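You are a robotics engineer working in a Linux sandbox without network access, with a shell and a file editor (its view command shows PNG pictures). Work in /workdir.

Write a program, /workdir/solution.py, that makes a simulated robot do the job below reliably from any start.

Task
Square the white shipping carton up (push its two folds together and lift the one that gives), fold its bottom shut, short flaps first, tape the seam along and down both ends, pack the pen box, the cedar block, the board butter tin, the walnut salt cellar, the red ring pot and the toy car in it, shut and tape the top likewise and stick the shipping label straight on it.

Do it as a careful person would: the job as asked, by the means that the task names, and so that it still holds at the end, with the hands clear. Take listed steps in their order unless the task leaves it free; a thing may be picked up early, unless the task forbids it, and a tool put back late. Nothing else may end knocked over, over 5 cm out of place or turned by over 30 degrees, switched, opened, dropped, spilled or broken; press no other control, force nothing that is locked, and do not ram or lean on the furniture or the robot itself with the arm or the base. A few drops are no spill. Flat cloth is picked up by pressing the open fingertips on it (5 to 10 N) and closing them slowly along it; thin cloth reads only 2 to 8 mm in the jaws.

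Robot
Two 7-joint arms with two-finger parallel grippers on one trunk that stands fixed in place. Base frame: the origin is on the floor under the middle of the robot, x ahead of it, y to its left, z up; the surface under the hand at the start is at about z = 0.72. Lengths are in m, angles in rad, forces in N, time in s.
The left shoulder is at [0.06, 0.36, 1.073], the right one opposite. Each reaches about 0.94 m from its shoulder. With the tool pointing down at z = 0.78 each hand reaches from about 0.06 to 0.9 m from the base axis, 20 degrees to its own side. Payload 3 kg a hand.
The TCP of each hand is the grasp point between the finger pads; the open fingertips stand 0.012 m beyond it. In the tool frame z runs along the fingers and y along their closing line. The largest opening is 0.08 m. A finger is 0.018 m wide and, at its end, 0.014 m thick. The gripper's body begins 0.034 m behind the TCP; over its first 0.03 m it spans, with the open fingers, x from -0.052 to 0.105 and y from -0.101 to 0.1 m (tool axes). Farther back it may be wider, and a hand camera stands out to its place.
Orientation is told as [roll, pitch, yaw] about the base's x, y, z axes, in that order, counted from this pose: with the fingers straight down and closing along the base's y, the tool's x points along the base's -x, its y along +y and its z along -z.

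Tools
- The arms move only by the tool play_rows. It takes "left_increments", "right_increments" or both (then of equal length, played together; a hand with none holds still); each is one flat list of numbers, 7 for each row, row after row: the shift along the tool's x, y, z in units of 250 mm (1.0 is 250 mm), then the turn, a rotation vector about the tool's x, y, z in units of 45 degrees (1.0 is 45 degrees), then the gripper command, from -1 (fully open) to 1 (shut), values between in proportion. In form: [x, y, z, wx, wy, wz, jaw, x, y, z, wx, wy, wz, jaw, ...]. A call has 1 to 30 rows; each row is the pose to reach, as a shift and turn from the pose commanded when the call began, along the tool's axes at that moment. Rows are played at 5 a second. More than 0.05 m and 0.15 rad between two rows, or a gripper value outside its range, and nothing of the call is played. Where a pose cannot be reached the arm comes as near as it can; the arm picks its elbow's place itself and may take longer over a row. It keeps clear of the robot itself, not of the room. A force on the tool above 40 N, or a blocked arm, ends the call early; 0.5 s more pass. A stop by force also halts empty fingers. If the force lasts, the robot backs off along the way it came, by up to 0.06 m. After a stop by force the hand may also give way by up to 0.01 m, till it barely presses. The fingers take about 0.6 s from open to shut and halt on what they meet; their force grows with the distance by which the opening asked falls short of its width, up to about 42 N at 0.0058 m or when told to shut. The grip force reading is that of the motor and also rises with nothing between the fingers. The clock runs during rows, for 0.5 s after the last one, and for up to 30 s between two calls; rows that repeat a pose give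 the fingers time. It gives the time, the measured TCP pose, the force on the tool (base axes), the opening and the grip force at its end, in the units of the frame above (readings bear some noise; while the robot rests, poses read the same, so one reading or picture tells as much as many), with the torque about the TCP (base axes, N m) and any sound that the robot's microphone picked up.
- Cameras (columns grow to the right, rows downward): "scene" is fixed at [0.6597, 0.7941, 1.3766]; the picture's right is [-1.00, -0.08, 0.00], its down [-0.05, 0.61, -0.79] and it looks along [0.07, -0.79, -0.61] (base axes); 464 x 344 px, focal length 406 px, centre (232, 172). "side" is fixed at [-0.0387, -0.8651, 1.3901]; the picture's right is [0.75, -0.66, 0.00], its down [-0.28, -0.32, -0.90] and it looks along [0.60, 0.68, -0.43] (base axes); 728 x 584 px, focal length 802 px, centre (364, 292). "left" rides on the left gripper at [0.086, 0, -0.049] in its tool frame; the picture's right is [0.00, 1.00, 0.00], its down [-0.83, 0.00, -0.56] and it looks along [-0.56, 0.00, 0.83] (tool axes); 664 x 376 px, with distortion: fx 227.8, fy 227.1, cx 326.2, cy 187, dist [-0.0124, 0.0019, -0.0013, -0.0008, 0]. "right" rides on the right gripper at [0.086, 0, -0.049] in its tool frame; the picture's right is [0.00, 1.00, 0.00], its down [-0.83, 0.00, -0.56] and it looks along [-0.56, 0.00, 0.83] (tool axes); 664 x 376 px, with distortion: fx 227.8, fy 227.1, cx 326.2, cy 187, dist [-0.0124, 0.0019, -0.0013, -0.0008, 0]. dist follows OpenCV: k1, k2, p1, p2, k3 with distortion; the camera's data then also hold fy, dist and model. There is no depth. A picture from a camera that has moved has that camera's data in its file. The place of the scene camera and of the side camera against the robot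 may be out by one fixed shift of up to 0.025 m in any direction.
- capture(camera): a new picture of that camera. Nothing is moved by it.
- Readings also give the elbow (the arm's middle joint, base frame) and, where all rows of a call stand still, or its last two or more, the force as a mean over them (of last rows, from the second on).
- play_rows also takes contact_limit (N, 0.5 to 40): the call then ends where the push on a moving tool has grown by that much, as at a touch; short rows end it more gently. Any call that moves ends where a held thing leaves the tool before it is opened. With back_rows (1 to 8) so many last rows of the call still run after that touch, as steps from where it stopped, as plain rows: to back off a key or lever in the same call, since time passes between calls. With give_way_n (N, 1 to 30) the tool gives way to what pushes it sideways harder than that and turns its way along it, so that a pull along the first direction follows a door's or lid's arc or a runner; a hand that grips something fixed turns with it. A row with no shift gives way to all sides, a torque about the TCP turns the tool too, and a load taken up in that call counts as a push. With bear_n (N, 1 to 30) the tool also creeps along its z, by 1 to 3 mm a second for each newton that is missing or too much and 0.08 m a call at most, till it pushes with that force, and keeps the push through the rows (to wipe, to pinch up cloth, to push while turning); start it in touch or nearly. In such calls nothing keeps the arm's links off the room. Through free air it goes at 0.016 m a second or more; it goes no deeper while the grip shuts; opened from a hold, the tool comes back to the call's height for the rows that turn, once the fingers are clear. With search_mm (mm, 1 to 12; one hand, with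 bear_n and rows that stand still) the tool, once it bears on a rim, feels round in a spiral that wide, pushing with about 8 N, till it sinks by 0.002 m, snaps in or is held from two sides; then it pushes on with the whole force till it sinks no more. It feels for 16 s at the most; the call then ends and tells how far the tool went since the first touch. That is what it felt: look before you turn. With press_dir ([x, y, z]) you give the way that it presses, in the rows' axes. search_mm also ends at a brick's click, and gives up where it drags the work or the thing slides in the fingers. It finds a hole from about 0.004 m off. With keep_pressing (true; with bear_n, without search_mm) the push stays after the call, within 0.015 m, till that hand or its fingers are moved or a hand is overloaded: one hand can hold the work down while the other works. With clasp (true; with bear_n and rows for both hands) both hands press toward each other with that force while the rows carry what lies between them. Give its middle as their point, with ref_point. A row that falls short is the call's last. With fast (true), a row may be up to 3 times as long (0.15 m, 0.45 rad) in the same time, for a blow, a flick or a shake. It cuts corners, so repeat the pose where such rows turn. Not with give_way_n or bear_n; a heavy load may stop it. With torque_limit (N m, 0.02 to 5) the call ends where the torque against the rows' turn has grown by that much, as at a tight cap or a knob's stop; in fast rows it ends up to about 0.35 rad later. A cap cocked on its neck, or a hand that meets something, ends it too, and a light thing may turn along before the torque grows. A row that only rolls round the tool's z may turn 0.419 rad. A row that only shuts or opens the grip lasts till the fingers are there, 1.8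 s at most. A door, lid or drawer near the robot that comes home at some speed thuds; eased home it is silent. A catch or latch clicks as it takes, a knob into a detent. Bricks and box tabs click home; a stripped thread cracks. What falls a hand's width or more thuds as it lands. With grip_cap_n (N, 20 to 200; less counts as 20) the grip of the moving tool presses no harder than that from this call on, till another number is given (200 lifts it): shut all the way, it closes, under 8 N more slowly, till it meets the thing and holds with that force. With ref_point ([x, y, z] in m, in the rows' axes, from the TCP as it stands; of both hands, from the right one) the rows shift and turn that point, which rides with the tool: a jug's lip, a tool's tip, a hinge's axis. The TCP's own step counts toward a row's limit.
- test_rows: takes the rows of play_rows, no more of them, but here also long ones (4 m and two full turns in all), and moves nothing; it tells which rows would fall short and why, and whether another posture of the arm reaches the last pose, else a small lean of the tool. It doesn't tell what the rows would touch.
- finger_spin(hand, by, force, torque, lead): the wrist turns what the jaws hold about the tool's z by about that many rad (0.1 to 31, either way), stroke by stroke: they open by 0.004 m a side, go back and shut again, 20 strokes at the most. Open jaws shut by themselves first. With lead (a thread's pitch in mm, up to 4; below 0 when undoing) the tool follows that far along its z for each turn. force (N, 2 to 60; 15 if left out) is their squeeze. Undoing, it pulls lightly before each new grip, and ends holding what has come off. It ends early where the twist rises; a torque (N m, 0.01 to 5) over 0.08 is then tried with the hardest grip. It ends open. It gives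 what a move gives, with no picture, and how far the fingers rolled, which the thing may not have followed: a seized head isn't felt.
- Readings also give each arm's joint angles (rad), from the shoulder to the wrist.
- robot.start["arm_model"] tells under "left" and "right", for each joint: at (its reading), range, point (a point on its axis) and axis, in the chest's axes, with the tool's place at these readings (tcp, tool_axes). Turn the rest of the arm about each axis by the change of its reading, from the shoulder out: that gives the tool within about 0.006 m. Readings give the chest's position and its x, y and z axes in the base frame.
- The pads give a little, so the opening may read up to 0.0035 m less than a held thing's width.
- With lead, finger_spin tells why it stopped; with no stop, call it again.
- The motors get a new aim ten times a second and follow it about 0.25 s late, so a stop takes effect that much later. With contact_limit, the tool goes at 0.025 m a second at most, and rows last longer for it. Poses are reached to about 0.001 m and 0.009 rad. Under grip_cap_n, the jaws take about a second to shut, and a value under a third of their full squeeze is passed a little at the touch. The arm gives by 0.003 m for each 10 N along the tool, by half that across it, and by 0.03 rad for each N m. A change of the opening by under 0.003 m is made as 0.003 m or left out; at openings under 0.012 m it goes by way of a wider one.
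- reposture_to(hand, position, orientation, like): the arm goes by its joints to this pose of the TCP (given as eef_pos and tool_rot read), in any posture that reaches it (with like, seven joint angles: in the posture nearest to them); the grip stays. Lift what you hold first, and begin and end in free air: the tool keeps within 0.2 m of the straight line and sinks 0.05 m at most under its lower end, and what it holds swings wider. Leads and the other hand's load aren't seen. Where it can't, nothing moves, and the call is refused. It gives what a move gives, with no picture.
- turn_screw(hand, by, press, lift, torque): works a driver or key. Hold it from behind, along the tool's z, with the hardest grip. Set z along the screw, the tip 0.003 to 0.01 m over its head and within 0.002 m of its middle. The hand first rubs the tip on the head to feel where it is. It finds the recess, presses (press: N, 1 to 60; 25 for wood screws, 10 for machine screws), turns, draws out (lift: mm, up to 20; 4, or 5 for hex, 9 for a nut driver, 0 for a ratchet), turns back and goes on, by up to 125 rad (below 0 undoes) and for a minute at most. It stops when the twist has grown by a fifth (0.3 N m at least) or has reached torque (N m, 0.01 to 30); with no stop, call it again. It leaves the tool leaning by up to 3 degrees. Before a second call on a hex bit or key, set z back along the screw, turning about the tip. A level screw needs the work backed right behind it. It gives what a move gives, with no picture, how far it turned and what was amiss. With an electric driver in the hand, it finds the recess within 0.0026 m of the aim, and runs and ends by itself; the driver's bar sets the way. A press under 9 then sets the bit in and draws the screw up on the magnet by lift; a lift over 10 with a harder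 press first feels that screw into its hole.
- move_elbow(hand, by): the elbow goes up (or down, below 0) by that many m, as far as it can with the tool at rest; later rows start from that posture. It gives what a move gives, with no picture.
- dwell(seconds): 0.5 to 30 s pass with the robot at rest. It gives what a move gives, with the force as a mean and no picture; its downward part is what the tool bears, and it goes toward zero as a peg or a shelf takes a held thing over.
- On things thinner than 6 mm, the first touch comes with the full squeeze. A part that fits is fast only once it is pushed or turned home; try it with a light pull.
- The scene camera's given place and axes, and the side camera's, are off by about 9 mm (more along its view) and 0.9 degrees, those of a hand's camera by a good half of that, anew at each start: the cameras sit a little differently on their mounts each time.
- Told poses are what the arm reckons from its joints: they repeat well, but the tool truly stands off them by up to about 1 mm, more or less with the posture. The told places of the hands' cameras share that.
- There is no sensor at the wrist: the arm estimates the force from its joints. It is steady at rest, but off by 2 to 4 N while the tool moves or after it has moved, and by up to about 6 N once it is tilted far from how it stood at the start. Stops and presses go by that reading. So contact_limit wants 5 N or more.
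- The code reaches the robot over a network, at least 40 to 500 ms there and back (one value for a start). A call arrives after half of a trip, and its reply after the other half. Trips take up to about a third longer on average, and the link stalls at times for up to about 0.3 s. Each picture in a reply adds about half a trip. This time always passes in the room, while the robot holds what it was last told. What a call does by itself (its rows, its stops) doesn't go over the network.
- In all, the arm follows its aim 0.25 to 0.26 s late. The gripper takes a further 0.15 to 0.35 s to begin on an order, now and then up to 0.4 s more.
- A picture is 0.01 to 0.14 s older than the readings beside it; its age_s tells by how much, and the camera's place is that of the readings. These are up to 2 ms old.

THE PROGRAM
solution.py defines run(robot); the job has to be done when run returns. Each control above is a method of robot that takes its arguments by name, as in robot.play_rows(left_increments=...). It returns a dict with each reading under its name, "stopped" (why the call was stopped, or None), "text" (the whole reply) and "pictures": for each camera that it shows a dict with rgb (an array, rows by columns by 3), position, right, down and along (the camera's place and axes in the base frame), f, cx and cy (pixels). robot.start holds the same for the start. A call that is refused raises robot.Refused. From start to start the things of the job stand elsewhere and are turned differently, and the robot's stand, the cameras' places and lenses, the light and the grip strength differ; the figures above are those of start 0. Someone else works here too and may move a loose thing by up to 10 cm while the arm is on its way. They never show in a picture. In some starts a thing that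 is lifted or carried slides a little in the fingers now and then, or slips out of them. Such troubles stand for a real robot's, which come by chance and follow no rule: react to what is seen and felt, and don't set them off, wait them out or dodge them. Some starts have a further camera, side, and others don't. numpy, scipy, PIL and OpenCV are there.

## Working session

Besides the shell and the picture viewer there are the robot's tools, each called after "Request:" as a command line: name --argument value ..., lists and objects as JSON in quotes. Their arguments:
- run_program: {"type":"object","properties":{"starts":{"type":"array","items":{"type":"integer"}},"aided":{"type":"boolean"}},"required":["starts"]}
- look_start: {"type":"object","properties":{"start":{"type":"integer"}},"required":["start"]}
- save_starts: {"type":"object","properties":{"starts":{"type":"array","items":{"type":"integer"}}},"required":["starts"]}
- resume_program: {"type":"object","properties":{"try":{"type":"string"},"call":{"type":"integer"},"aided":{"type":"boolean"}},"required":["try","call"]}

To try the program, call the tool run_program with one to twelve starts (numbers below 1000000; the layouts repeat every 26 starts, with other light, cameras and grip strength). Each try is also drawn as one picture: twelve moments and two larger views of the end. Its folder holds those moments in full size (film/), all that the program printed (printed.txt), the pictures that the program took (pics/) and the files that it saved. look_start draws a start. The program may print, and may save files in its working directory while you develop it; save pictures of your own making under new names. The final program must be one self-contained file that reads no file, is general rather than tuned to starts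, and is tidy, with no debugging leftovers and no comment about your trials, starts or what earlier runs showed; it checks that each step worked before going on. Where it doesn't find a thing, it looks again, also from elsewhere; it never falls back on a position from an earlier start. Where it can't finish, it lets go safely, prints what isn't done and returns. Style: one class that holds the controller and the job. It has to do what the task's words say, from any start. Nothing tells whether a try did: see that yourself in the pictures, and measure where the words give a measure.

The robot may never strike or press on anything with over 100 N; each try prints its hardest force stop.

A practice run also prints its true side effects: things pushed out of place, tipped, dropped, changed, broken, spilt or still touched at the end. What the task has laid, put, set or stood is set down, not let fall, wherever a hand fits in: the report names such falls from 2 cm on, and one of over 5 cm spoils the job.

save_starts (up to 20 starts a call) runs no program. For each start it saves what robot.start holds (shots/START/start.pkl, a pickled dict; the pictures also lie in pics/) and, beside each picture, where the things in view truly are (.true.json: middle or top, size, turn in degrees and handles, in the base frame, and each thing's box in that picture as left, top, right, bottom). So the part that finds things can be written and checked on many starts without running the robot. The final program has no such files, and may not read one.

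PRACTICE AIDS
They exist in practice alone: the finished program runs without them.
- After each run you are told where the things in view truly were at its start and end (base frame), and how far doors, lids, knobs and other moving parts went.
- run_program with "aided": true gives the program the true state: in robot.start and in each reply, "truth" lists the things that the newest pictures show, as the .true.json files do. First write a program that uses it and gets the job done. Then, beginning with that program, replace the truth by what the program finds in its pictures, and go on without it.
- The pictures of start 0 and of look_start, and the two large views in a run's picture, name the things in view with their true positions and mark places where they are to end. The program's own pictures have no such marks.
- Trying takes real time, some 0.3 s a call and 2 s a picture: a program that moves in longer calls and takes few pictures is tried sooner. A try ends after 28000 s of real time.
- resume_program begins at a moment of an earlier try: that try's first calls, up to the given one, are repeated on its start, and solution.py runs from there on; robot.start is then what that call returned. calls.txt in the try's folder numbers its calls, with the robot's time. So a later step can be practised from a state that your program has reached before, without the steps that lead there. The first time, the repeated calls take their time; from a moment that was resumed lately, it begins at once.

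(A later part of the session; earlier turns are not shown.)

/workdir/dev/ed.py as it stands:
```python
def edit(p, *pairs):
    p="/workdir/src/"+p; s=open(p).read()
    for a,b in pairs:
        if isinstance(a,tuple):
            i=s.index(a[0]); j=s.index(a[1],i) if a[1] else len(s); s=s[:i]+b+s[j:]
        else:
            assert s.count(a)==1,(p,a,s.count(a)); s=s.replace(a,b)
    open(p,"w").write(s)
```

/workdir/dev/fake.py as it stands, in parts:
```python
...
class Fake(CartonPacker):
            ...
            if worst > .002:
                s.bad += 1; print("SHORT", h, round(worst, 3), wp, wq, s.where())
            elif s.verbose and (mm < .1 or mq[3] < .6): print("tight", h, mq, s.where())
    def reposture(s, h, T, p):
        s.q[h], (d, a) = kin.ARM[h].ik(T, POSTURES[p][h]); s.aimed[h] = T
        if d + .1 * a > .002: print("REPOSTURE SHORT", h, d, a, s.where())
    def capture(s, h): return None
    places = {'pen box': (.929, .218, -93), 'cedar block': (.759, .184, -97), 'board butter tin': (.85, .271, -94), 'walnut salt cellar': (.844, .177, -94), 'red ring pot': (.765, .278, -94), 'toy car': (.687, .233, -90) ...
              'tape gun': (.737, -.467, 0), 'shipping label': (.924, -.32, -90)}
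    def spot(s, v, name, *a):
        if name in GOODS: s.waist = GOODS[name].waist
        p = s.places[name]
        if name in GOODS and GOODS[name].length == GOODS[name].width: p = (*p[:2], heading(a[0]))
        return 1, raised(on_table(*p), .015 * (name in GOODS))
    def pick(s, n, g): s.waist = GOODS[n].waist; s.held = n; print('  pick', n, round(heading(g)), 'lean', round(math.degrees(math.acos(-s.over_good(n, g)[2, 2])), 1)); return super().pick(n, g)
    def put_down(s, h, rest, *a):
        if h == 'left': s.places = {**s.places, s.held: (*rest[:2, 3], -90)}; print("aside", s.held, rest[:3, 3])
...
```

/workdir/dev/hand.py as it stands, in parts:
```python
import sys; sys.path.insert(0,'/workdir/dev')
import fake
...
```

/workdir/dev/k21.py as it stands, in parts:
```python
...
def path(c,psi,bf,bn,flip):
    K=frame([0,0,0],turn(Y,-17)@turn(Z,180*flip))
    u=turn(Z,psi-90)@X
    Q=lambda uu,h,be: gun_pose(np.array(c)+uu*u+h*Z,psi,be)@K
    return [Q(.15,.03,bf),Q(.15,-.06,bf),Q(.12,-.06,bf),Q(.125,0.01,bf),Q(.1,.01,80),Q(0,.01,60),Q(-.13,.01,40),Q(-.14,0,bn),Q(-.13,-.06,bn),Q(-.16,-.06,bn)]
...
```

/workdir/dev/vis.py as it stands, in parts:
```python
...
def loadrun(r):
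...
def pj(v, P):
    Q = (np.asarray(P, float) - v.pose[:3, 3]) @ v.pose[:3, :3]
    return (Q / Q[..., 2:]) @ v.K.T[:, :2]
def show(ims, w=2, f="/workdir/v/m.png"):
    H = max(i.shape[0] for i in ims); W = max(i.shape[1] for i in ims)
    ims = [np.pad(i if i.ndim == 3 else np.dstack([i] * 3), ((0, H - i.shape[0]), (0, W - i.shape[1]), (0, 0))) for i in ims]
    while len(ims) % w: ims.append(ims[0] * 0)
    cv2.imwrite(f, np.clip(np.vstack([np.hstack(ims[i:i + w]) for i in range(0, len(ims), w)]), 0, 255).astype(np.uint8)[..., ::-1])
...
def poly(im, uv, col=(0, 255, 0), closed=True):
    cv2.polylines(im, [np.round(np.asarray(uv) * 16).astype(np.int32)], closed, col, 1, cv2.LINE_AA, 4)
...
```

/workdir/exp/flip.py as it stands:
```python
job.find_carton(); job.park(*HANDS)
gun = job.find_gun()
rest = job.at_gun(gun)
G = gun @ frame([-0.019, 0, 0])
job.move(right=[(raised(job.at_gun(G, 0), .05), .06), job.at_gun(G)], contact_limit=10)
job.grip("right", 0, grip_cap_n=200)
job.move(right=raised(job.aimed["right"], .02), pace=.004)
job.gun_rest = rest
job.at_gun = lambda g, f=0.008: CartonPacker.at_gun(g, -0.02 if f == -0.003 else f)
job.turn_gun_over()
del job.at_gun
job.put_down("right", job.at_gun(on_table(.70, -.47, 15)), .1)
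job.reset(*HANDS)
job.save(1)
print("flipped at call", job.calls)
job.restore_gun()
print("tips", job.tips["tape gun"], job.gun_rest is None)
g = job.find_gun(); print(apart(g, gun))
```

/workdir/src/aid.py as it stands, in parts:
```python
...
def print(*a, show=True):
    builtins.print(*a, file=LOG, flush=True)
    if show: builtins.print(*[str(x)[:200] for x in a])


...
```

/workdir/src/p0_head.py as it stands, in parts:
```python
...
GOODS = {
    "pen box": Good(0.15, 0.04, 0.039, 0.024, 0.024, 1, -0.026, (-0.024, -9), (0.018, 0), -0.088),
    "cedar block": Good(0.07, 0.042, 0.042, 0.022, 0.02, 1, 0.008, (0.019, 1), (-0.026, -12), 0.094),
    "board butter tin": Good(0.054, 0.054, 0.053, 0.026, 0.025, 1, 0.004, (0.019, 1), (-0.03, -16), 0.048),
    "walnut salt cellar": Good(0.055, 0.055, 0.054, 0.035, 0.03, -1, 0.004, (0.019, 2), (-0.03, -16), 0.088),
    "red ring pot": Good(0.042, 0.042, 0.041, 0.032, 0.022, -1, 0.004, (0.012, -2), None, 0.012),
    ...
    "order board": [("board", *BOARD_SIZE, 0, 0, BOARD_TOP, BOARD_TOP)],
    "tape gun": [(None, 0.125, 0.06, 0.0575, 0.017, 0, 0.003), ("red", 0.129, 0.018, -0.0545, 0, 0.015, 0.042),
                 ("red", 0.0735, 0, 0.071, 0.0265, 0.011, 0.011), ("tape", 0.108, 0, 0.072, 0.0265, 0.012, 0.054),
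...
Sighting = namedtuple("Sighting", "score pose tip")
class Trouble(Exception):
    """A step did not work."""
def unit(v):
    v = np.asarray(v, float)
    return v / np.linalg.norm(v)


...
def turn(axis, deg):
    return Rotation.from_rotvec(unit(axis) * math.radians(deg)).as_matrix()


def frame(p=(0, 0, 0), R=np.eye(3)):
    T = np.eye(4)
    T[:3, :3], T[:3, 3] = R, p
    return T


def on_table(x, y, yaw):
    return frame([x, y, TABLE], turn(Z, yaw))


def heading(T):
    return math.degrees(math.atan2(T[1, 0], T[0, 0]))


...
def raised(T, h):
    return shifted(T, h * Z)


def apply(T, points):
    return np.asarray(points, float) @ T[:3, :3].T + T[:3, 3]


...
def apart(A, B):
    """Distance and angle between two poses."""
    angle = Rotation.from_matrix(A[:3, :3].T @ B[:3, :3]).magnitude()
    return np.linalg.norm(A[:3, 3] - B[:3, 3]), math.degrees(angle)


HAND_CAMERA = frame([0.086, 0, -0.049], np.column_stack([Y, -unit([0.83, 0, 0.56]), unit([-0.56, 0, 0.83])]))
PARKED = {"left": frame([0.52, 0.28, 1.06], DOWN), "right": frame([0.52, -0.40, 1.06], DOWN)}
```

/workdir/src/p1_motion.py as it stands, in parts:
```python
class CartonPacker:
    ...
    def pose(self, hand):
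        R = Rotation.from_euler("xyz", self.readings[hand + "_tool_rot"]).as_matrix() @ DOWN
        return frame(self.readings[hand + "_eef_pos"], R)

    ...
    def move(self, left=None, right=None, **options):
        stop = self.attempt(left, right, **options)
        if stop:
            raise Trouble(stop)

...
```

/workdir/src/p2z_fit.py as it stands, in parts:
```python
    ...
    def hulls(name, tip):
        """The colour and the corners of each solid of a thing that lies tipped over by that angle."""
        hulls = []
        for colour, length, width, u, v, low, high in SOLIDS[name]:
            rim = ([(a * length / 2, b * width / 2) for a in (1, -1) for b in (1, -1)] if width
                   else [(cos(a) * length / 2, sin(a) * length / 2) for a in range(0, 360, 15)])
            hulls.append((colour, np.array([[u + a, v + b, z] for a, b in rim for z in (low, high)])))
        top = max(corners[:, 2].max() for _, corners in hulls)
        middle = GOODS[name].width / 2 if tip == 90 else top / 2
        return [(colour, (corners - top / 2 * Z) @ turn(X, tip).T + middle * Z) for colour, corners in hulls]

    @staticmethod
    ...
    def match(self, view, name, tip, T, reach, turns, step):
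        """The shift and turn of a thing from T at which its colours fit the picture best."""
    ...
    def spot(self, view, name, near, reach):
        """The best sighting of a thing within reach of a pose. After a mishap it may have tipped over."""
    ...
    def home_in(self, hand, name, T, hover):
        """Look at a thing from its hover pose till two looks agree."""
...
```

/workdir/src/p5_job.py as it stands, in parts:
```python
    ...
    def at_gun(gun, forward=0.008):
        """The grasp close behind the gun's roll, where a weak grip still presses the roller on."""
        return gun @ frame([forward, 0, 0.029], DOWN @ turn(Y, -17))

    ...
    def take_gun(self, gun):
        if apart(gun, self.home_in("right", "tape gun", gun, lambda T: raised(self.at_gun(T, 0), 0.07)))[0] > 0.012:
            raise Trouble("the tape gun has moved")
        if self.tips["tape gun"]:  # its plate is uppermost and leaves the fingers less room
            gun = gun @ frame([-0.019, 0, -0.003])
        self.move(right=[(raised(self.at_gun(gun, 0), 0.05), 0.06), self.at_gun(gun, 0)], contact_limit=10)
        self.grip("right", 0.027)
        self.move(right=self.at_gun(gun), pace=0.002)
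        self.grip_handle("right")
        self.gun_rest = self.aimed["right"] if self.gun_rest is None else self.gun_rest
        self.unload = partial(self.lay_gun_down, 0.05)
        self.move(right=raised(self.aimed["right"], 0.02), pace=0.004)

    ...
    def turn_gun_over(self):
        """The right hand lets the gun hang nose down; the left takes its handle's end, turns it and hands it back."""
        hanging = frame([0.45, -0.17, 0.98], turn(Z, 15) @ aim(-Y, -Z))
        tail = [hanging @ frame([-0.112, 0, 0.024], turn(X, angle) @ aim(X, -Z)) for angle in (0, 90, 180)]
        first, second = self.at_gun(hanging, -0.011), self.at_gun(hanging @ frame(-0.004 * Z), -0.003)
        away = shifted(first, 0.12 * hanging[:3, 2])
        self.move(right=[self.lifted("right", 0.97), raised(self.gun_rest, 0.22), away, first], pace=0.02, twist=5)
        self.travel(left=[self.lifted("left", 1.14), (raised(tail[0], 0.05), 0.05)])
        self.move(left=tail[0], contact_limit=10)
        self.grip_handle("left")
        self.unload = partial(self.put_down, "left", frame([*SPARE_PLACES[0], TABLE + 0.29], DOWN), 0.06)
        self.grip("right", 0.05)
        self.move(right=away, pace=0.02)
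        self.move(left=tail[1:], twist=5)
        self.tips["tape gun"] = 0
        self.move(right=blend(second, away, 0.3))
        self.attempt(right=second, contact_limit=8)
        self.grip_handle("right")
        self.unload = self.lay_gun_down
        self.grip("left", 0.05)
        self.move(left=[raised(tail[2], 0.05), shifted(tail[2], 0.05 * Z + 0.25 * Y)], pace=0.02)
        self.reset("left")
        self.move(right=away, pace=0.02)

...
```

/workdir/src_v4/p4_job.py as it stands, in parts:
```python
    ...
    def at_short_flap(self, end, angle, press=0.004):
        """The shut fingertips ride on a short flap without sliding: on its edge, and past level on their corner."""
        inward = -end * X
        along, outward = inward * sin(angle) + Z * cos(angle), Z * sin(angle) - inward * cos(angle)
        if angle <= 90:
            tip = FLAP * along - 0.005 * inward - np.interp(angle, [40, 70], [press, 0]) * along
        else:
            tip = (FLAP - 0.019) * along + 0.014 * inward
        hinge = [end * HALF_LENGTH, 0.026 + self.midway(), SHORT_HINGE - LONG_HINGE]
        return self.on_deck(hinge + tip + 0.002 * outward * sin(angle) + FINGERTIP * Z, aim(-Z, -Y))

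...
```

View /workdir/v/m.png

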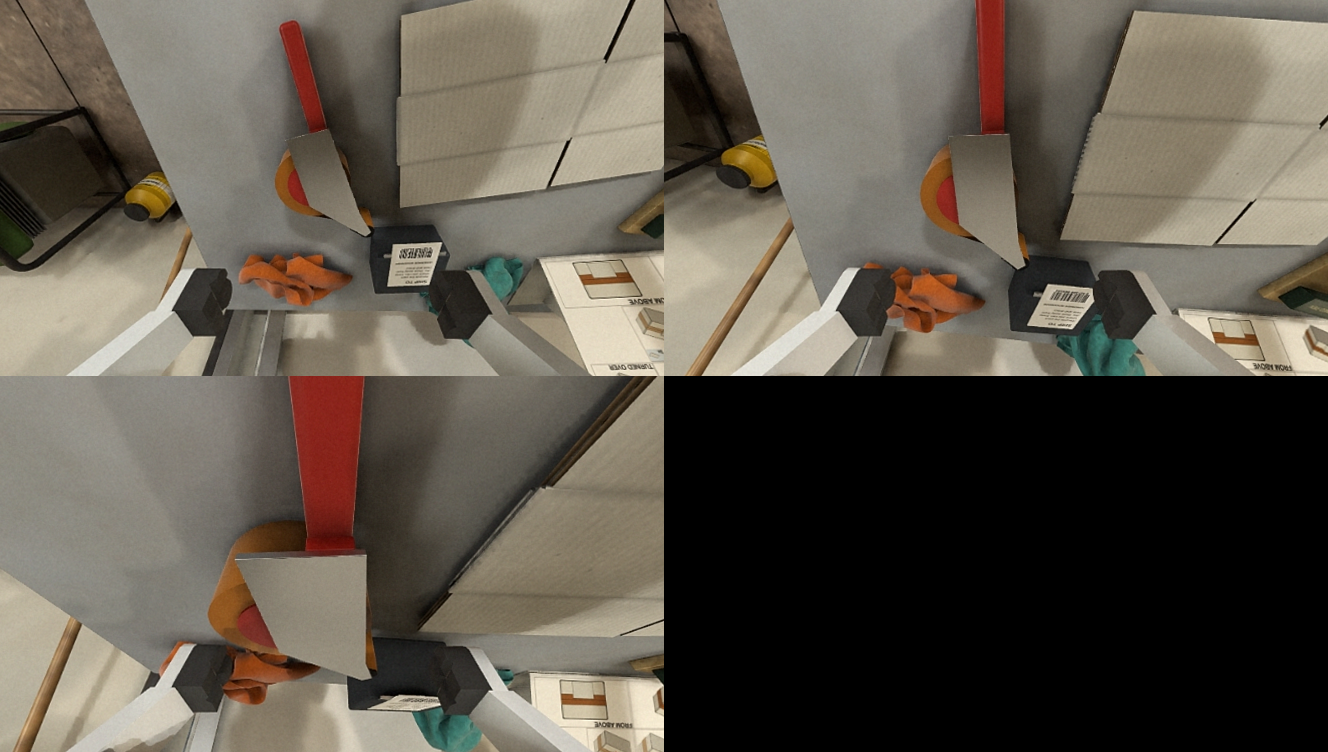

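```bash
cd /workdir; cat > /tmp/e.py <<'EOF'
import sys; sys.path.insert(0,'/workdir/dev')
from ed import edit
edit("p2z_fit.py",
('''        middle = GOODS[name].width / 2 if tip == 90 else top / 2
        return [(colour, (corners - top / 2 * Z) @ turn(X, tip).T + middle * Z) for colour, corners in hulls]
''','''        lying = frame((GOODS[name].width / 2 if tip == 90 else top / 2) * Z, turn(X, tip)) @ frame(-top / 2 * Z)
        if tip and name == "tape gun":
            lying = GUN_SAG @ lying
        return [(colour, apply(lying, corners)) for colour, corners in hulls]
'''))
edit("p0_head.py",('PARKED = {','GUN_SAG = frame(-0.003 * Z, turn(Y, -4))  # upside down, the tape gun sinks onto the end of its handle\nPARKED = {'))
EOF
python3 /tmp/e.py; cat > /tmp/v.py <<'EOF'
import sys; sys.path.insert(0,'/workdir/dev')
from vis import *
ims=[]
for run,calls in ((72,(60,63,66)),("069_start33",(506,509,512))):
  job,V=loadrun(run); job.tries=0; job.gun_rest=1
  for o in V:
    if o["call"] in calls:
        t=o["T"].get("red tape gun")
        if not t: continue
        v=o["view"]; c=np.array(t["centre"]); G=on_table(*c[:2],t["yaw"])@frame([-.035,.0145,0])
        s=job.spot(v,"tape gun",G,.06)
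        print(run,o["call"],round(float(s.score),2),s.tip,(apply(np.linalg.inv(G),s.pose[:3,3])*1000).round(1),round(heading(s.pose)-t["yaw"],1),t["tilt"])
        im=(v.rgb*1.4).clip(0,255).astype(np.uint8)
        for col,cs in job.hulls("tape gun",s.tip): poly(im,cv2.convexHull(pj(v,apply(s.pose,cs)).astype(np.float32))[:,0])
        ims.append(im)
show(ims,2)
EOF
python3 /tmp/v.py
```

```text
72 60 0.68 180 [6.9 2.8 0. ] -0.7 176
72 63 0.66 180 [8.6 3.2 0. ] -0.7 176
72 66 0.41 180 [7.1 3.6 0. ] -1.5 176
```

View /workdir/v/m.png

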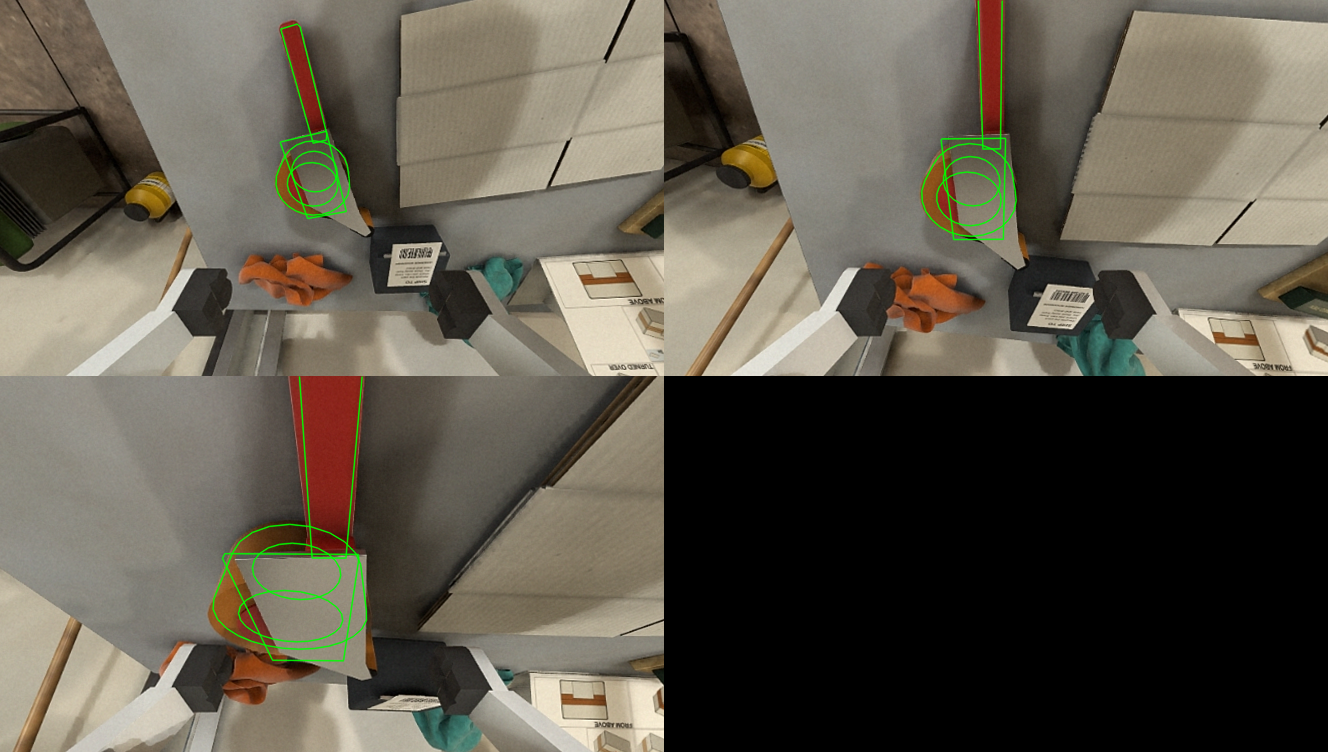

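```bash
cd /workdir; cat > /tmp/v2.py <<'EOF'
import sys; sys.path.insert(0,'/workdir/dev')
from vis import *
job,V=loadrun(72); W={o["call"]:o["view"] for o in V}
G=on_table(.727,-.4628,15)
def tri(obs):
    A=np.zeros((3,3)); b=np.zeros(3)
    for c,uv in obs.items():
        v=W[c]; d=unit(v.pose[:3,:3]@np.linalg.inv(v.K)@[*uv,1]); P=np.eye(3)-np.outer(d,d); A+=P; b+=P@v.pose[:3,3]
    return apply(np.linalg.inv(G),np.linalg.solve(A,b)).round(4)
print(tri({60:(289,139),63:(285,137),66:(235,183)}), tri({60:(331,131),63:(346,135),66:(366,180)}))
v=W[63]
for uv in ((313,239),(354,268),(354,235)):
    d=unit(v.pose[:3,:3]@np.linalg.inv(v.K)@[*uv,1]); p=v.pose[:3,3]+d*(.783-v.pose[2,3])/d[2]; print(apply(np.linalg.inv(G),p).round(4))
v=W[60]
d=unit(v.pose[:3,:3]@np.linalg.inv(v.K)@[288,21,1]); p=v.pose[:3,3]+d*(.747-v.pose[2,3])/d[2]; print("tail",apply(np.linalg.inv(G),p).round(4))
EOF
python3 /tmp/v2.py; ls runs/069_start33 | grep view | tail -12; grep -n "spot tape" runs/069_start33/log.txt | tail
```

```text
[-0.0051 -0.0371  0.0531] [-0.0015  0.0179  0.0482]
[ 0.12   -0.0194  0.063 ]
[0.1766 0.0317 0.063 ]
[0.1143 0.0289 0.063 ]
tail [-0.1192  0.0023  0.027 ]
view_543_left.pkl
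view_544_right.pkl
view_550_right.pkl
view_553_right.pkl
view_556_right.pkl
view_565_left.pkl
view_566_right.pkl
view_572_right.pkl
view_575_right.pkl
view_578_right.pkl
view_587_left.pkl
view_588_right.pkl
530:   spot tape gun 0.31 [ 0.9931 -0.5642  0.72  ] 13.7 None
545:   spot tape gun 0.32 [ 0.9951 -0.5285  0.72  ] 7.0 None
548:   spot tape gun 0.37 [ 0.6523 -0.5774  0.72  ] 48.3 None
551:   spot tape gun 0.31 [ 0.9938 -0.5656  0.72  ] 14.5 None
566:   spot tape gun 0.31 [ 0.9899 -0.5413  0.72  ] 5.5 None
569:   spot tape gun 0.33 [ 0.99   -0.4619  0.72  ] -42.5 None
572:   spot tape gun 0.31 [ 0.9989 -0.5729  0.72  ] 21.5 None
587:   spot tape gun 0.31 [ 0.9862 -0.4929  0.72  ] -18.8 None
590:   spot tape gun 0.34 [ 0.987  -0.5135  0.72  ] -3.8 None
593:   spot tape gun 0.31 [ 0.9939 -0.5635  0.72  ] 13.0 None
```

```bash
cd /workdir; sed -i 's/(None, 0.125, 0.06, 0.0575, 0.017, 0, 0.003)/(None, 0.125, 0.05, 0.06, 0.005, 0, 0.003)/' src/p0_head.py; cat > /tmp/v.py <<'EOF'
import sys; sys.path.insert(0,'/workdir/dev')
from vis import *
ims=[]
for run,calls,G,reach in ((72,(60,63,66),on_table(.727,-.4628,15),.06),("069_start33",(572,575,578),on_table(.75,-.45,0),.24)):
  job,V=loadrun(run); job.tries=0; job.gun_rest=1
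  for o in V:
    if o["call"] in calls:
        v=o["view"]
        s=job.spot(v,"tape gun",G,reach)
        print(run,o["call"],round(float(s.score),2),s.tip,(apply(np.linalg.inv(G),s.pose[:3,3])*1000).round(1),round(heading(s.pose),1))
        im=(v.rgb*1.4).clip(0,255).astype(np.uint8)
        for col,cs in job.hulls("tape gun",s.tip): poly(im,cv2.convexHull(pj(v,apply(s.pose,cs)).astype(np.float32))[:,0])
        ims.append(im)
show(ims,2)
EOF
python3 /tmp/v.py
```

```text
72 60 0.67 180 [ 6.8 -1.   0. ] 14.3
72 63 0.67 180 [ 9.3 -0.2  0. ] 13.5
72 66 0.44 180 [23.6 -4.8  0. ] 9.7
069_start33 572 0.54 180 [-141.7 -111.7    0. ] 66.0
069_start33 575 0.61 180 [-142.5 -112.5    0. ] 64.5
069_start33 578 0.63 180 [-144. -105.    0.] 66.0
```

View /workdir/v/m.png

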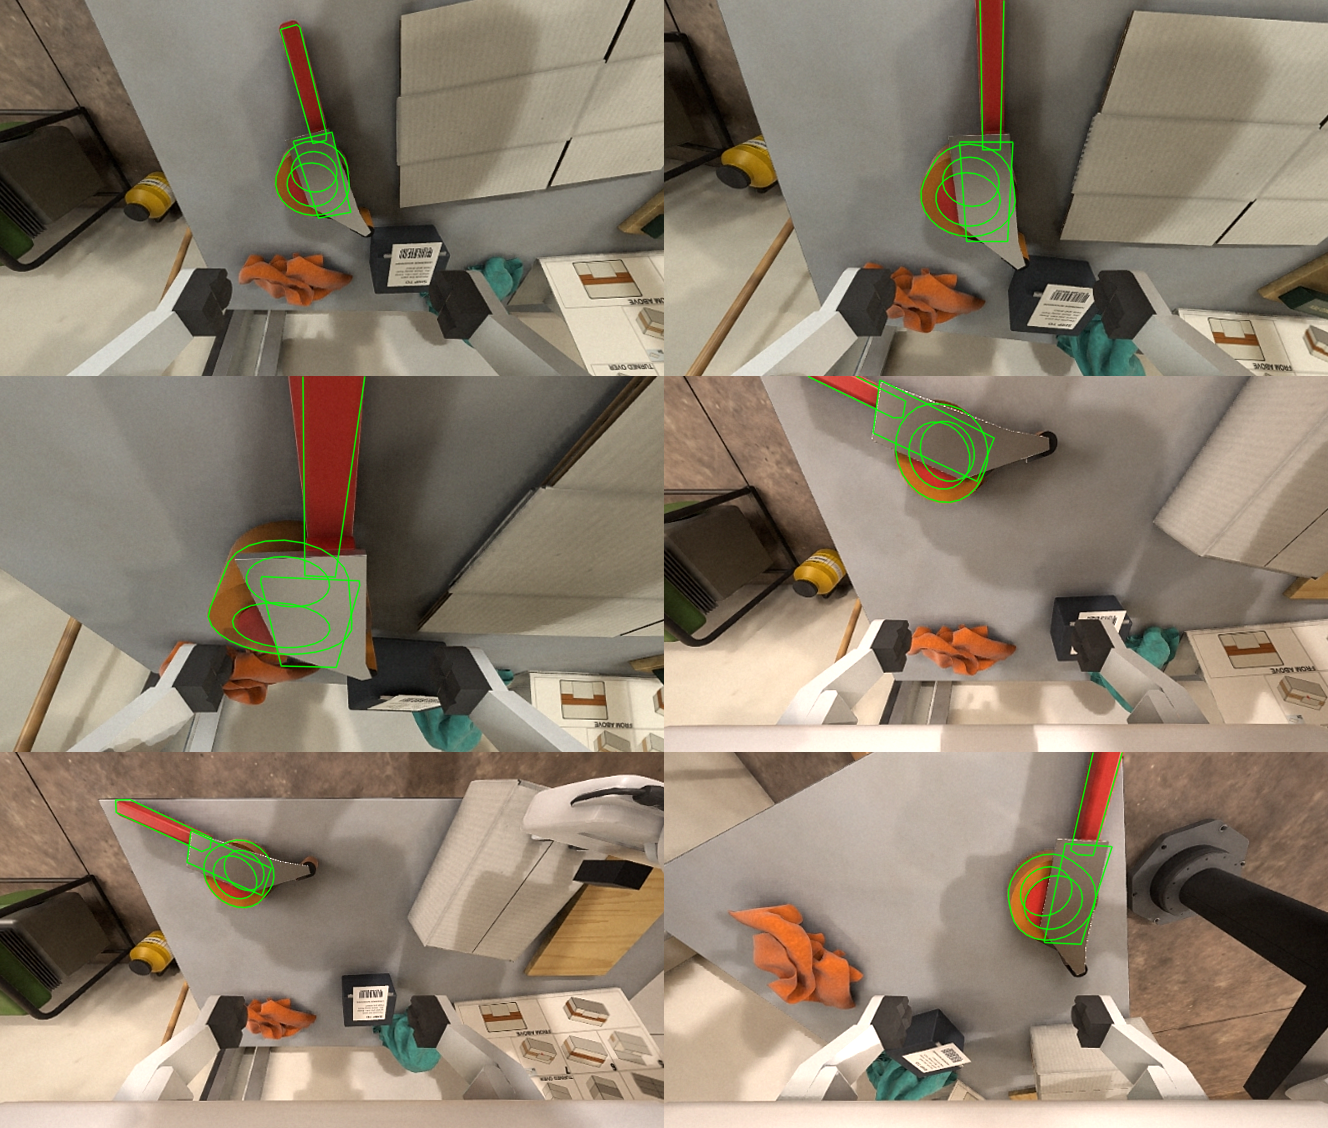

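```bash
cd /workdir; cat > /tmp/e.py <<'EOF'
import sys; sys.path.insert(0,'/workdir/dev')
from ed import edit
edit("p5_job.py",
(('''        if apart(gun, self.home_in("right"''','''        self.move(right=[(raised(self.at_gun(gun, 0), 0.05)'''),
'''        if self.tips["tape gun"]:  # its plate is uppermost and leaves the fingers less room
            gun = gun @ frame([-0.028, 0, -0.003])
        elif apart(gun, self.home_in("right", "tape gun", gun, lambda T: raised(self.at_gun(T, 0), 0.07)))[0] > 0.012:
            raise Trouble("the tape gun has moved")
'''))
EOF
python3 /tmp/e.py; cat > dev/guneval.py <<'EOF'
import sys; sys.path.insert(0,'/workdir/dev')
from vis import *
from multiprocessing import Pool
cv2.setNumThreads(1)
def one(d):
    try: job,V=loadrun(d)
    except Exception as e: return []
    out=[]; job.tries=0; job.gun_rest=1
    if not job.white: return []
    n=0
    for o in V:
        w=" ".join(o["where"]); t=o["T"].get("red tape gun")
        if t and ("find_gun" in w or "take_gun" in w) and t.get("tilt",0)<20 and n<3:
            n+=1; v=o["view"]; c=np.array(t["centre"]); G=on_table(*c[:2],t["yaw"])@frame([-.035,-.0145,0])
            sc=[]
            for tip in (0,180):
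                T=job.match(v,"tape gun",tip,G,.06,np.arange(0,360,10),.003).pose; T=job.match(v,"tape gun",tip,T,.02,np.arange(-8,9,4),.0015)
                sc.append(T.score)
            s=job.spot(v,"tape gun",G,.02); e=apply(np.linalg.inv(G),s.pose[:3,3])*1000
            out.append(("close" if "take_gun" in w else "hover" if "home_in" in w else "look",d,o["call"],*np.round(sc,2),*e[:2].round(1),round(heading(s.pose)-t["yaw"],1)))
    return out
if __name__=="__main__":
    D=[d.split("/")[-1] for d in sorted(glob.glob("/workdir/runs/06[5-9]_*"))]
    with Pool() as p: R=sum(p.map(one,D),[])
    for k in ("look","hover","close"):
        A=np.array([r[3:] for r in R if r[0]==k]); print(k,len(A),"min up",A[:,0].min(),"max flip",A[:,1].max(),"min diff",(A[:,0]-A[:,1]).min().round(2),"err",A[:,2:].min(0),A[:,2:].max(0))
EOF
time python3 dev/guneval.py; python3 build.py -x exp/flip.py
```

```text
Traceback (most recent call last):
  File "/workdir/dev/guneval.py", line 26, in <module>
    A=np.array([r[3:] for r in R if r[0]==k]); print(k,len(A),"min up",A[:,0].min(),"max flip",A[:,1].max(),"min diff",(A[:,0]-A[:,1]).min().round(2),"err",A[:,2:].min(0),A[:,2:].max(0))
                                                                       ~^^^^^
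IndexError: too many indices for array: array is 1-dimensional, but 2 were indexed

real	0m42.162s
user	1m5.744s
sys	0m7.235s
```

Request:
run_program --starts '[3]' --aided true

```text
start 3: the program ran to its end; ended at 231 s after 103 calls; force stops 0; side effects: none; picture: runs/073_start3/film.png
truly, at the start (base frame, m): white shipping carton middle [0.686, -0.066, 0.722], turned -79.0 degrees; pen box middle [0.908, 0.206, 0.747], turned -97.0 degrees; white shipping carton inside top [0.642, -0.074, 0.808], turned -79.0 degrees; cedar block middle [0.736, 0.185, 0.746], turned -101.0 degrees; board butter tin middle [0.833, 0.265, 0.748], turned -98.0 degrees; walnut salt cellar middle [0.82, 0.172, 0.753], turned -98.0 degrees; red ring pot middle [0.749, 0.278, 0.752], turned -98.0 degrees; toy car middle [0.668, 0.239, 0.752], turned -94.0 degrees; shipping label middle [0.952, -0.303, 0.795], turned -85.0 degrees; white shipping carton back bottom flap middle [0.625, -0.25, 0.732], turned to 0.0 degrees (shut 90.0, open 0.0); white shipping carton right bottom flap middle [0.635, -0.284, 0.725], turned to -0.0 degrees (shut 90.0, open 0.0); white shipping carton front bottom flap middle [0.594, -0.083, 0.722], turned to 0.0 degrees (shut 90.0, open 0.0); white shipping carton back wall middle [0.717, -0.233, 0.732], turned to 178.0 degrees (shut 90.0, open 0.0); white shipping carton left bottom flap middle [0.591, -0.048, 0.729], turned to 0.0 degrees (shut 90.0, open 0.0); white shipping carton right wall middle [0.724, -0.267, 0.725], turned to 2.0 degrees (shut 90.0, open 0.0); white shipping carton left wall middle [0.68, -0.031, 0.729], turned to 2.0 degrees (shut 90.0, open 0.0)
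truly, at the end (base frame, m): white shipping carton middle [0.686, -0.066, 0.722], turned -79.0 degrees; pen box middle [0.908, 0.206, 0.747], turned -97.0 degrees; white shipping carton inside top [0.642, -0.074, 0.808], turned -79.0 degrees; cedar block middle [0.736, 0.185, 0.746], turned -101.0 degrees; board butter tin middle [0.833, 0.265, 0.748], turned -98.0 degrees; walnut salt cellar middle [0.82, 0.172, 0.753], turned -98.0 degrees; red ring pot middle [0.749, 0.278, 0.752], turned -98.0 degrees; toy car middle [0.668, 0.239, 0.752], turned -94.0 degrees; shipping label middle [0.952, -0.303, 0.795], turned -85.0 degrees; red tape gun middle [0.762, -0.465, 0.749], turned 6.0 degrees; white shipping carton right wall middle [0.724, -0.267, 0.725], turned to 2.0 degrees (shut 90.0, open 0.0); white shipping carton right bottom flap middle [0.635, -0.284, 0.725], turned to -0.0 degrees (shut 90.0, open 0.0); white shipping carton back wall middle [0.717, -0.233, 0.732], turned to 178.0 degrees (shut 90.0, open 0.0); white shipping carton back bottom flap middle [0.625, -0.25, 0.732], turned to 0.0 degrees (shut 90.0, open 0.0); white shipping carton right top flap middle [0.812, -0.251, 0.725], turned to -0.0 degrees (shut 90.0, open 0.0); white shipping carton back top flap middle [0.81, -0.215, 0.732], turned to 0.0 degrees (shut 90.0, open 0.0)
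truly, parts that move: white shipping carton back bottom flap turns from 90 (shut) to 0 (open) degrees: 0 at the start, 0 to 0 on the way, 0 at the end; white shipping carton right bottom flap turns from 90 (shut) to 0 (open) degrees: -0 at the start, -0 to -0 on the way, -0 at the end; white shipping carton front bottom flap turns from 90 (shut) to 0 (open) degrees: 0 at the start, 0 to 0 on the way, 0 at the end; white shipping carton back wall turns from 90 (shut) to 0 (open) degrees: 178 at the start, 178 to 178 on the way, 178 at the end; white shipping carton left bottom flap turns from 90 (shut) to 0 (open) degrees: 0 at the start, 0 to 0 on the way, 0 at the end; white shipping carton right wall turns from 90 (shut) to 0 (open) degrees: 2 at the start, 2 to 2 on the way, 2 at the end; white shipping carton left wall turns from 90 (shut) to 0 (open) degrees: 2 at the start, 2 to 2 on the way, 2 at the end; white shipping carton left top flap turns from 90 (shut) to 0 (open) degrees: 0 at the start, 0 to 0 on the way, 0 at the end
flipped at call 56
tips 0 True
(np.float64(0.012906587465321877), 1.0999813272424712e-15)
== end call=103 t=230 real=328
```

```bash
cd /workdir; sed -i 's/w=" ".join(o\["where"\]); t=o\["T"\].get("red tape gun")/w=" ".join(o["where"]); t=o["T"].get("red tape gun") or ("take_gun" in w and last); last=t/; s/    n=0$/    n=0; last=None/; s/A=np.array(\[r\[3:\] for r in R if r\[0\]==k\]); print/A=np.array([r[3:] for r in R if r[0]==k]); len(A) and print/' dev/guneval.py; python3 dev/guneval.py; grep -n "" runs/073_start3/log.txt | sed -n 52,85p | cut -c1-150
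```

```text
close 47 min up 0.5699999928474426 max flip 0.6100000143051147 min diff 0.06 err [-0.9 -3.9 -0.8] [ 6.3 -0.7  0.8]
52:[64 143s] take_gun:1024 | r [0.709,-0.467,0.746] e[0.3,-0.1,0.4] F[1,0,-1] g0.0598 
53:[65 145s] take_gun:1025 | r [0.709,-0.467,0.746] e[0.4,-0.2,0.4] F[1,0,-1] g0.0269 
54:[66 147s] take_gun:1026 | r [0.716,-0.466,0.746] e[-0.1,-0.2,0.0] F[1,-1,-1] g0.0269 
55:[67 149s] grip_handle:1016 | r [0.716,-0.466,0.746] e[0.0,-0.3,0.4] F[1,0,0] g0.0221 
56:[68 150s] grip_handle:1016 | r [0.716,-0.466,0.746] e[0.0,-0.3,0.3] F[1,0,0] g0.0221 
57:[69 152s] take_gun:1030 | r [0.716,-0.465,0.766] e[-0.4,0.2,-0.3] F[1,1,-5] g0.0221 
58:[71 162s] turn_gun_over:1042 | r [0.458,-0.198,0.991] e[0.1,0.0,0.1] F[0,-3,-3] g0.0221 
59:[72 165s] turn_gun_over:1043 | l [0.456,-0.193,1.142] e[0.3,0.2,-0.3] F[3,0,0] g0.0500 
60:[73 168s] turn_gun_over:1044 | l [0.456,-0.193,1.092] e[-0.0,-0.2,-0.4] F[2,0,1] g0.0500 
61:[74 170s] grip_handle:1016 | l [0.456,-0.194,1.092] e[0.1,-0.3,-0.2] F[1,0,1] g0.0221 
62:[75 171s] grip_handle:1016 | l [0.456,-0.194,1.092] e[0.1,-0.3,-0.2] F[2,0,1] g0.0221 
63:[76 173s] turn_gun_over:1047 | r [0.457,-0.198,0.991] e[-0.1,0.1,0.2] F[0,-2,1] g0.0500 
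64:[77 175s] turn_gun_over:1048 | r [0.488,-0.314,0.991] e[-0.2,-0.4,0.0] F[0,-2,1] g0.0500 
65:[79 185s] turn_gun_over:1049 | l [0.456,-0.193,1.092] e[-0.4,0.1,-0.2] F[1,0,2] g0.0218 
66:[80 186s] turn_gun_over:1051 | r [0.466,-0.23,0.986] e[0.0,0.3,0.1] F[0,-3,2] g0.0500 
67:[81 188s] turn_gun_over:1052 | r [0.456,-0.195,0.983] e[-0.3,-0.5,0.0] F[0,-3,1] g0.0500 
68:[82 190s] grip_handle:1016 | r [0.456,-0.195,0.983] e[-0.4,-0.6,-0.1] F[-1,-3,1] g0.0218 
69:[83 191s] grip_handle:1016 | r [0.456,-0.195,0.983] e[-0.4,-0.6,-0.1] F[-1,-3,1] g0.0218 
70:[84 194s] turn_gun_over:1055 | l [0.456,-0.193,1.092] e[-0.0,-0.1,0.2] F[1,0,0] g0.0500 
71:[85 198s] turn_gun_over:1056 | l [0.456,0.057,1.142] e[-0.6,-0.1,0.1] F[2,0,0] g0.0500 
72:[86 200s] reset:322 | l [0.456,0.057,1.142] e[-0.2,-0.1,-0.1] F[2,1,0] g0.0500 
73:[88 208s] turn_gun_over:1058 | r [0.488,-0.314,0.991] e[-0.6,0.2,-0.1] F[-1,-2,-3] g0.0218 
74:[89 209s] put_down:333 | r [0.488,-0.314,0.991] e[-0.5,0.3,-0.1] F[-1,-3,-3] g0.0218 
75:[90 213s] put_down:336 | r [0.724,-0.486,0.772] e[0.2,-0.6,3.3] F[0,0,5] g0.0218 
76:[91 215s] put_down:337 | r [0.725,-0.486,0.772] e[0.0,0.0,0.0] F[1,1,0] g0.0218 
77:   STOP 91 stopped in row 3 (right hand): the force on the tool changed by as much as was asked; the commanded pose now lies on the row's line, as 
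78:[92 216s] put_down:338 | r [0.724,-0.485,0.772] e[-0.7,0.8,-0.5] F[1,-1,-1] g0.0458 
79:[93 218s] put_down:340 | r [0.724,-0.485,0.798] e[-0.7,0.7,-0.5] F[1,1,-2] g0.0458 
80:[94 219s] reset:322 | l [0.52,0.28,1.06] e[0.1,-0.2,0.0] F[2,-1,1] g0.0500 
81:[96 222s] reset:322 | r [0.726,-0.485,1.05] e[1.0,0.3,-0.5] F[2,1,0] g0.0458 
82:tips 0 True
83:[98 226s] sight:744 | r [0.7,-0.45,1.001] e[-0.3,-0.1,0.8] F[1,0,1] g0.0798 
84:[99 227s] look:382 | r [0.7,-0.45,1.0] e[0.5,0.2,0.0] F[1,0,0] g0.0798 
85:   spot tape gun 0.95 [ 0.7297 -0.4844  0.72  ] 6.2 tip0 ([0.762, -0.465, 0.749], 6.0, 0)
```

```bash
cd /workdir; cat > /tmp/e.py <<'EOF'
import sys; sys.path.insert(0,'/workdir/dev')
from ed import edit
edit("p5_job.py",
(('''        elif apart(gun, self.home_in("right"''','''        self.move(right=[(raised(self.at_gun(gun, 0), 0.05)'''),
'''        else:
            seen = self.home_in("right", "tape gun", gun, lambda T: raised(self.at_gun(T, 0), 0.07))
            if apart(gun, seen)[0] > 0.012 or self.tips["tape gun"]:
                raise Trouble("the tape gun has moved")
'''),
("first, second = self.at_gun(hanging, -0.011), self.at_gun(hanging @ frame(-0.004 * Z), -0.003)",
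 "first, second = self.at_gun(hanging, -0.011), self.at_gun(hanging @ frame(-0.007 * Z, turn(Y, 4)), -0.003)"))
EOF
python3 /tmp/e.py; grep -n -B8 -A8 "STOP" runs/069_start38/log.txt | cut -c1-200 | sed -n 1,60p
```

```text
23-[31 48s] look:372 | l [0.581,0.02,0.972] e[0.4,-0.5,0.3] F[-1,1,0] g0.0800 | r [0.581,-0.297,0.972] e[-0.2,0.1,-0.2] F[1,0,-1] g0.0780 
24-   fit [ 0.6868 -0.0578] [0.2, 11.0] 0.95
25-== 1 square the carton up call=33 t=48 real=65
26-[34 52s] break_creases:783 | r [0.519,-0.399,1.06] e[-0.8,0.6,0.0] F[0,0,-1] g0.0780 
27-[36 60s] break_creases:786 | l [0.517,-0.123,0.737] e[0.2,0.4,-0.7] F[-2,4,-4] g0.0000 | r [0.688,-0.362,0.787] e[0.1,0.3,-0.1] F[1,1,-1] g0.0400 
28-[37 62s] break_creases:788 | l [0.555,-0.124,0.734] e[1.1,-1.0,4.4] F[-3,5,6] g0.0000 | r [0.687,-0.362,0.757] e[-0.8,-0.0,-0.3] F[1,1,0] g0.0400 
29-[38 68s] break_creases:789 | r [0.686,-0.09,0.859] e[-0.5,0.4,-0.4] F[0,-1,0] g0.0400 
30-[39 71s] break_creases:790 | r [0.687,-0.075,0.848] e[0.0,0.0,0.0] F[0,0,0] g0.0400 
31:   STOP 39 stopped in row 10 (right hand): the force on the tool changed by as much as was asked; the commanded pose now lies on the row's line, as far along as  
32-[40 74s] break_creases:791 | r [0.687,-0.293,0.864] e[-1.0,0.1,-0.3] F[0,1,0] g0.0400 
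33-[41 76s] break_creases:793 | l [0.488,-0.123,0.76] e[0.7,0.8,0.2] F[-2,5,-4] g0.0000 | r [0.686,-0.294,0.913] e[-1.3,-1.0,-0.8] F[0,0,0] g0.0400 
34-[42 80s] break_creases:794 | l [0.461,0.14,1.0] e[1.2,0.2,-0.4] F[-2,4,-5] g0.0000 | r [0.518,-0.401,1.059] e[-1.5,-1.0,-1.3] F[1,1,-1] g0.0400 
35-[43 81s] reset:312 | l [0.462,0.141,1.05] e[1.7,0.7,-0.4] F[-2,5,-5] g0.0000 
36-[45 86s] rise:303 | l [0.52,0.28,1.06] e[-0.1,-0.3,-0.3] F[0,2,-1] g0.0000 | r [0.52,-0.4,1.06] e[0.2,0.2,0.4] F[0,0,0] g0.0400 
37-[46 88s] find_carton:585 | l [0.588,0.077,1.083] e[0.5,-0.2,0.7] F[-2,0,-1] g0.0795 | r [0.588,-0.24,1.082] e[-0.1,0.0,-0.2] F[0,0,-1] g0.0800 
38-[47 89s] look:372 | l [0.588,0.078,1.082] e[0.2,0.2,0.3] F[-2,1,-1] g0.0795 | r [0.588,-0.24,1.082] e[-0.2,0.0,-0.2] F[0,0,-1] g0.0800 
39-   fit [ 0.6866 -0.053 ] [1.3, 77.0] 0.91
--
53-   fit [ 0.6687 -0.0783] [-90.7, 91.4, -0.2, 0.3, 0.8, 1.2] 0.84
54-   true [ 0.668  -0.0785] -91 [0.0, -0.0, 0.0, 0.0] 
55-== 3 fold the bottom's first short flap call=67 t=123 real=142
56-[68 127s] park:307 | l [0.52,0.28,1.06] e[-0.3,-0.0,-0.2] F[2,-1,0] g0.0800 
57-[69 130s] fold_short_flap:915 | r [0.693,-0.205,1.009] e[-0.6,0.0,0.2] F[-1,0,-2] g0.0000 
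58-[70 131s] fold_short_flap:916 | r [0.692,-0.205,1.009] e[-0.2,-0.2,0.4] F[0,1,-1] g0.0000 
59-[71 132s] fold_short_flap:917 | r [0.693,-0.205,1.001] e[-0.4,0.4,3.9] F[0,1,8] g0.0000 
60-[72 134s] fold_short_flap:918 | r [0.693,-0.189,1.0] e[0.0,0.0,0.0] F[1,1,4] g0.0090 
61:   STOP 72 stopped in row 5 (right hand): the force on the tool passed its limit at 40 N (the readings are from after the stop); the commanded pose is now the me 
62-While trying to fold the bottom's first short flap: stopped in row 5 (right hand): the force on the tool passed its limit at 40 N (the readings are from after the stop); the commanded pose is now t
63-[73 136s] let_go:337 | l [0.52,0.28,1.09] e[0.0,0.2,0.0] F[-1,0,-1] g0.0800 | r [0.693,-0.189,1.028] e[0.2,0.2,-1.8] F[0,0,0] g0.0190 
64-[74 137s] reset:312 | l [0.52,0.28,1.09] e[0.1,0.0,-0.3] F[-1,0,-1] g0.0800 
65-[76 139s] reset:312 | r [0.693,-0.189,1.048] e[0.1,0.1,-1.9] F[0,1,0] g0.0190 
66-[78 142s] rise:303 | l [0.52,0.28,1.06] e[-0.1,-0.2,-0.1] F[0,-1,0] g0.0800 | r [0.52,-0.4,1.06] e[0.0,-0.3,-0.1] F[-1,0,1] g0.0190 
67-[79 144s] find_carton:585 | l [0.57,0.08,1.124] e[0.1,0.2,-0.0] F[0,-1,0] g0.0800 | r [0.569,-0.236,1.125] e[-0.6,-0.4,0.2] F[-1,1,0] g0.0800 
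68-[80 145s] look:372 | l [0.57,0.08,1.124] e[0.1,0.2,-0.0] F[0,-2,0] g0.0800 | r [0.569,-0.237,1.124] e[-0.2,-0.3,-0.0] F[-1,0,0] g0.0800 
69-   fit [ 0.669  -0.0656] [-90.0, 90.2, -0.1, 1.6, 0.6, 0.4] 0.84
```

```bash
cd /workdir; sed -i 's/tip = FLAP \* along - 0.005 \* inward/tip = FLAP * along - 0.007 * inward/' src/p4_job.py; python3 - <<'EOF'
s=open('/workdir/dev/fake.py').read()
s=s.replace("return 1, raised(on_table(*p), .015 * (name in GOODS))","return Sighting(1, raised(on_table(*p), .015 * (name in GOODS)), 0)")
s=s.replace("'tape gun': (.737","'order board': (.8,.22,-90), 'tape gun': (.737")
open('/workdir/dev/fake.py','w').write(s)
EOF
python3 dev/fake.py 2>&1 | grep -v "^==" | cut -c1-160 | tail -20; python3 build.py
```

```text
tight right [ 0.57  0.16 -0.08  1.92  0.01  1.06  2.05] ['place_box:868', 'drag_box:873']
tight right [ 0.67  0.2  -0.18  1.97  0.04  0.97  2.04] ['place_box:868', 'drag_box:874']
  pick board butter tin -90 lean 3.8
aside board butter tin [0.7   0.386 0.745]
  pick walnut salt cellar -90 lean 5.7
aside walnut salt cellar [0.795 0.394 0.75 ]
  drag pen box
  pick pen box -93 lean 6.9
  pick cedar block -97 lean 0.0
  pick board butter tin -90 lean 0.0
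  pick walnut salt cellar -90 lean 0.0
  pick red ring pot -90 lean 0.0
  pick toy car -90 lean 0.0
The job is done.
```

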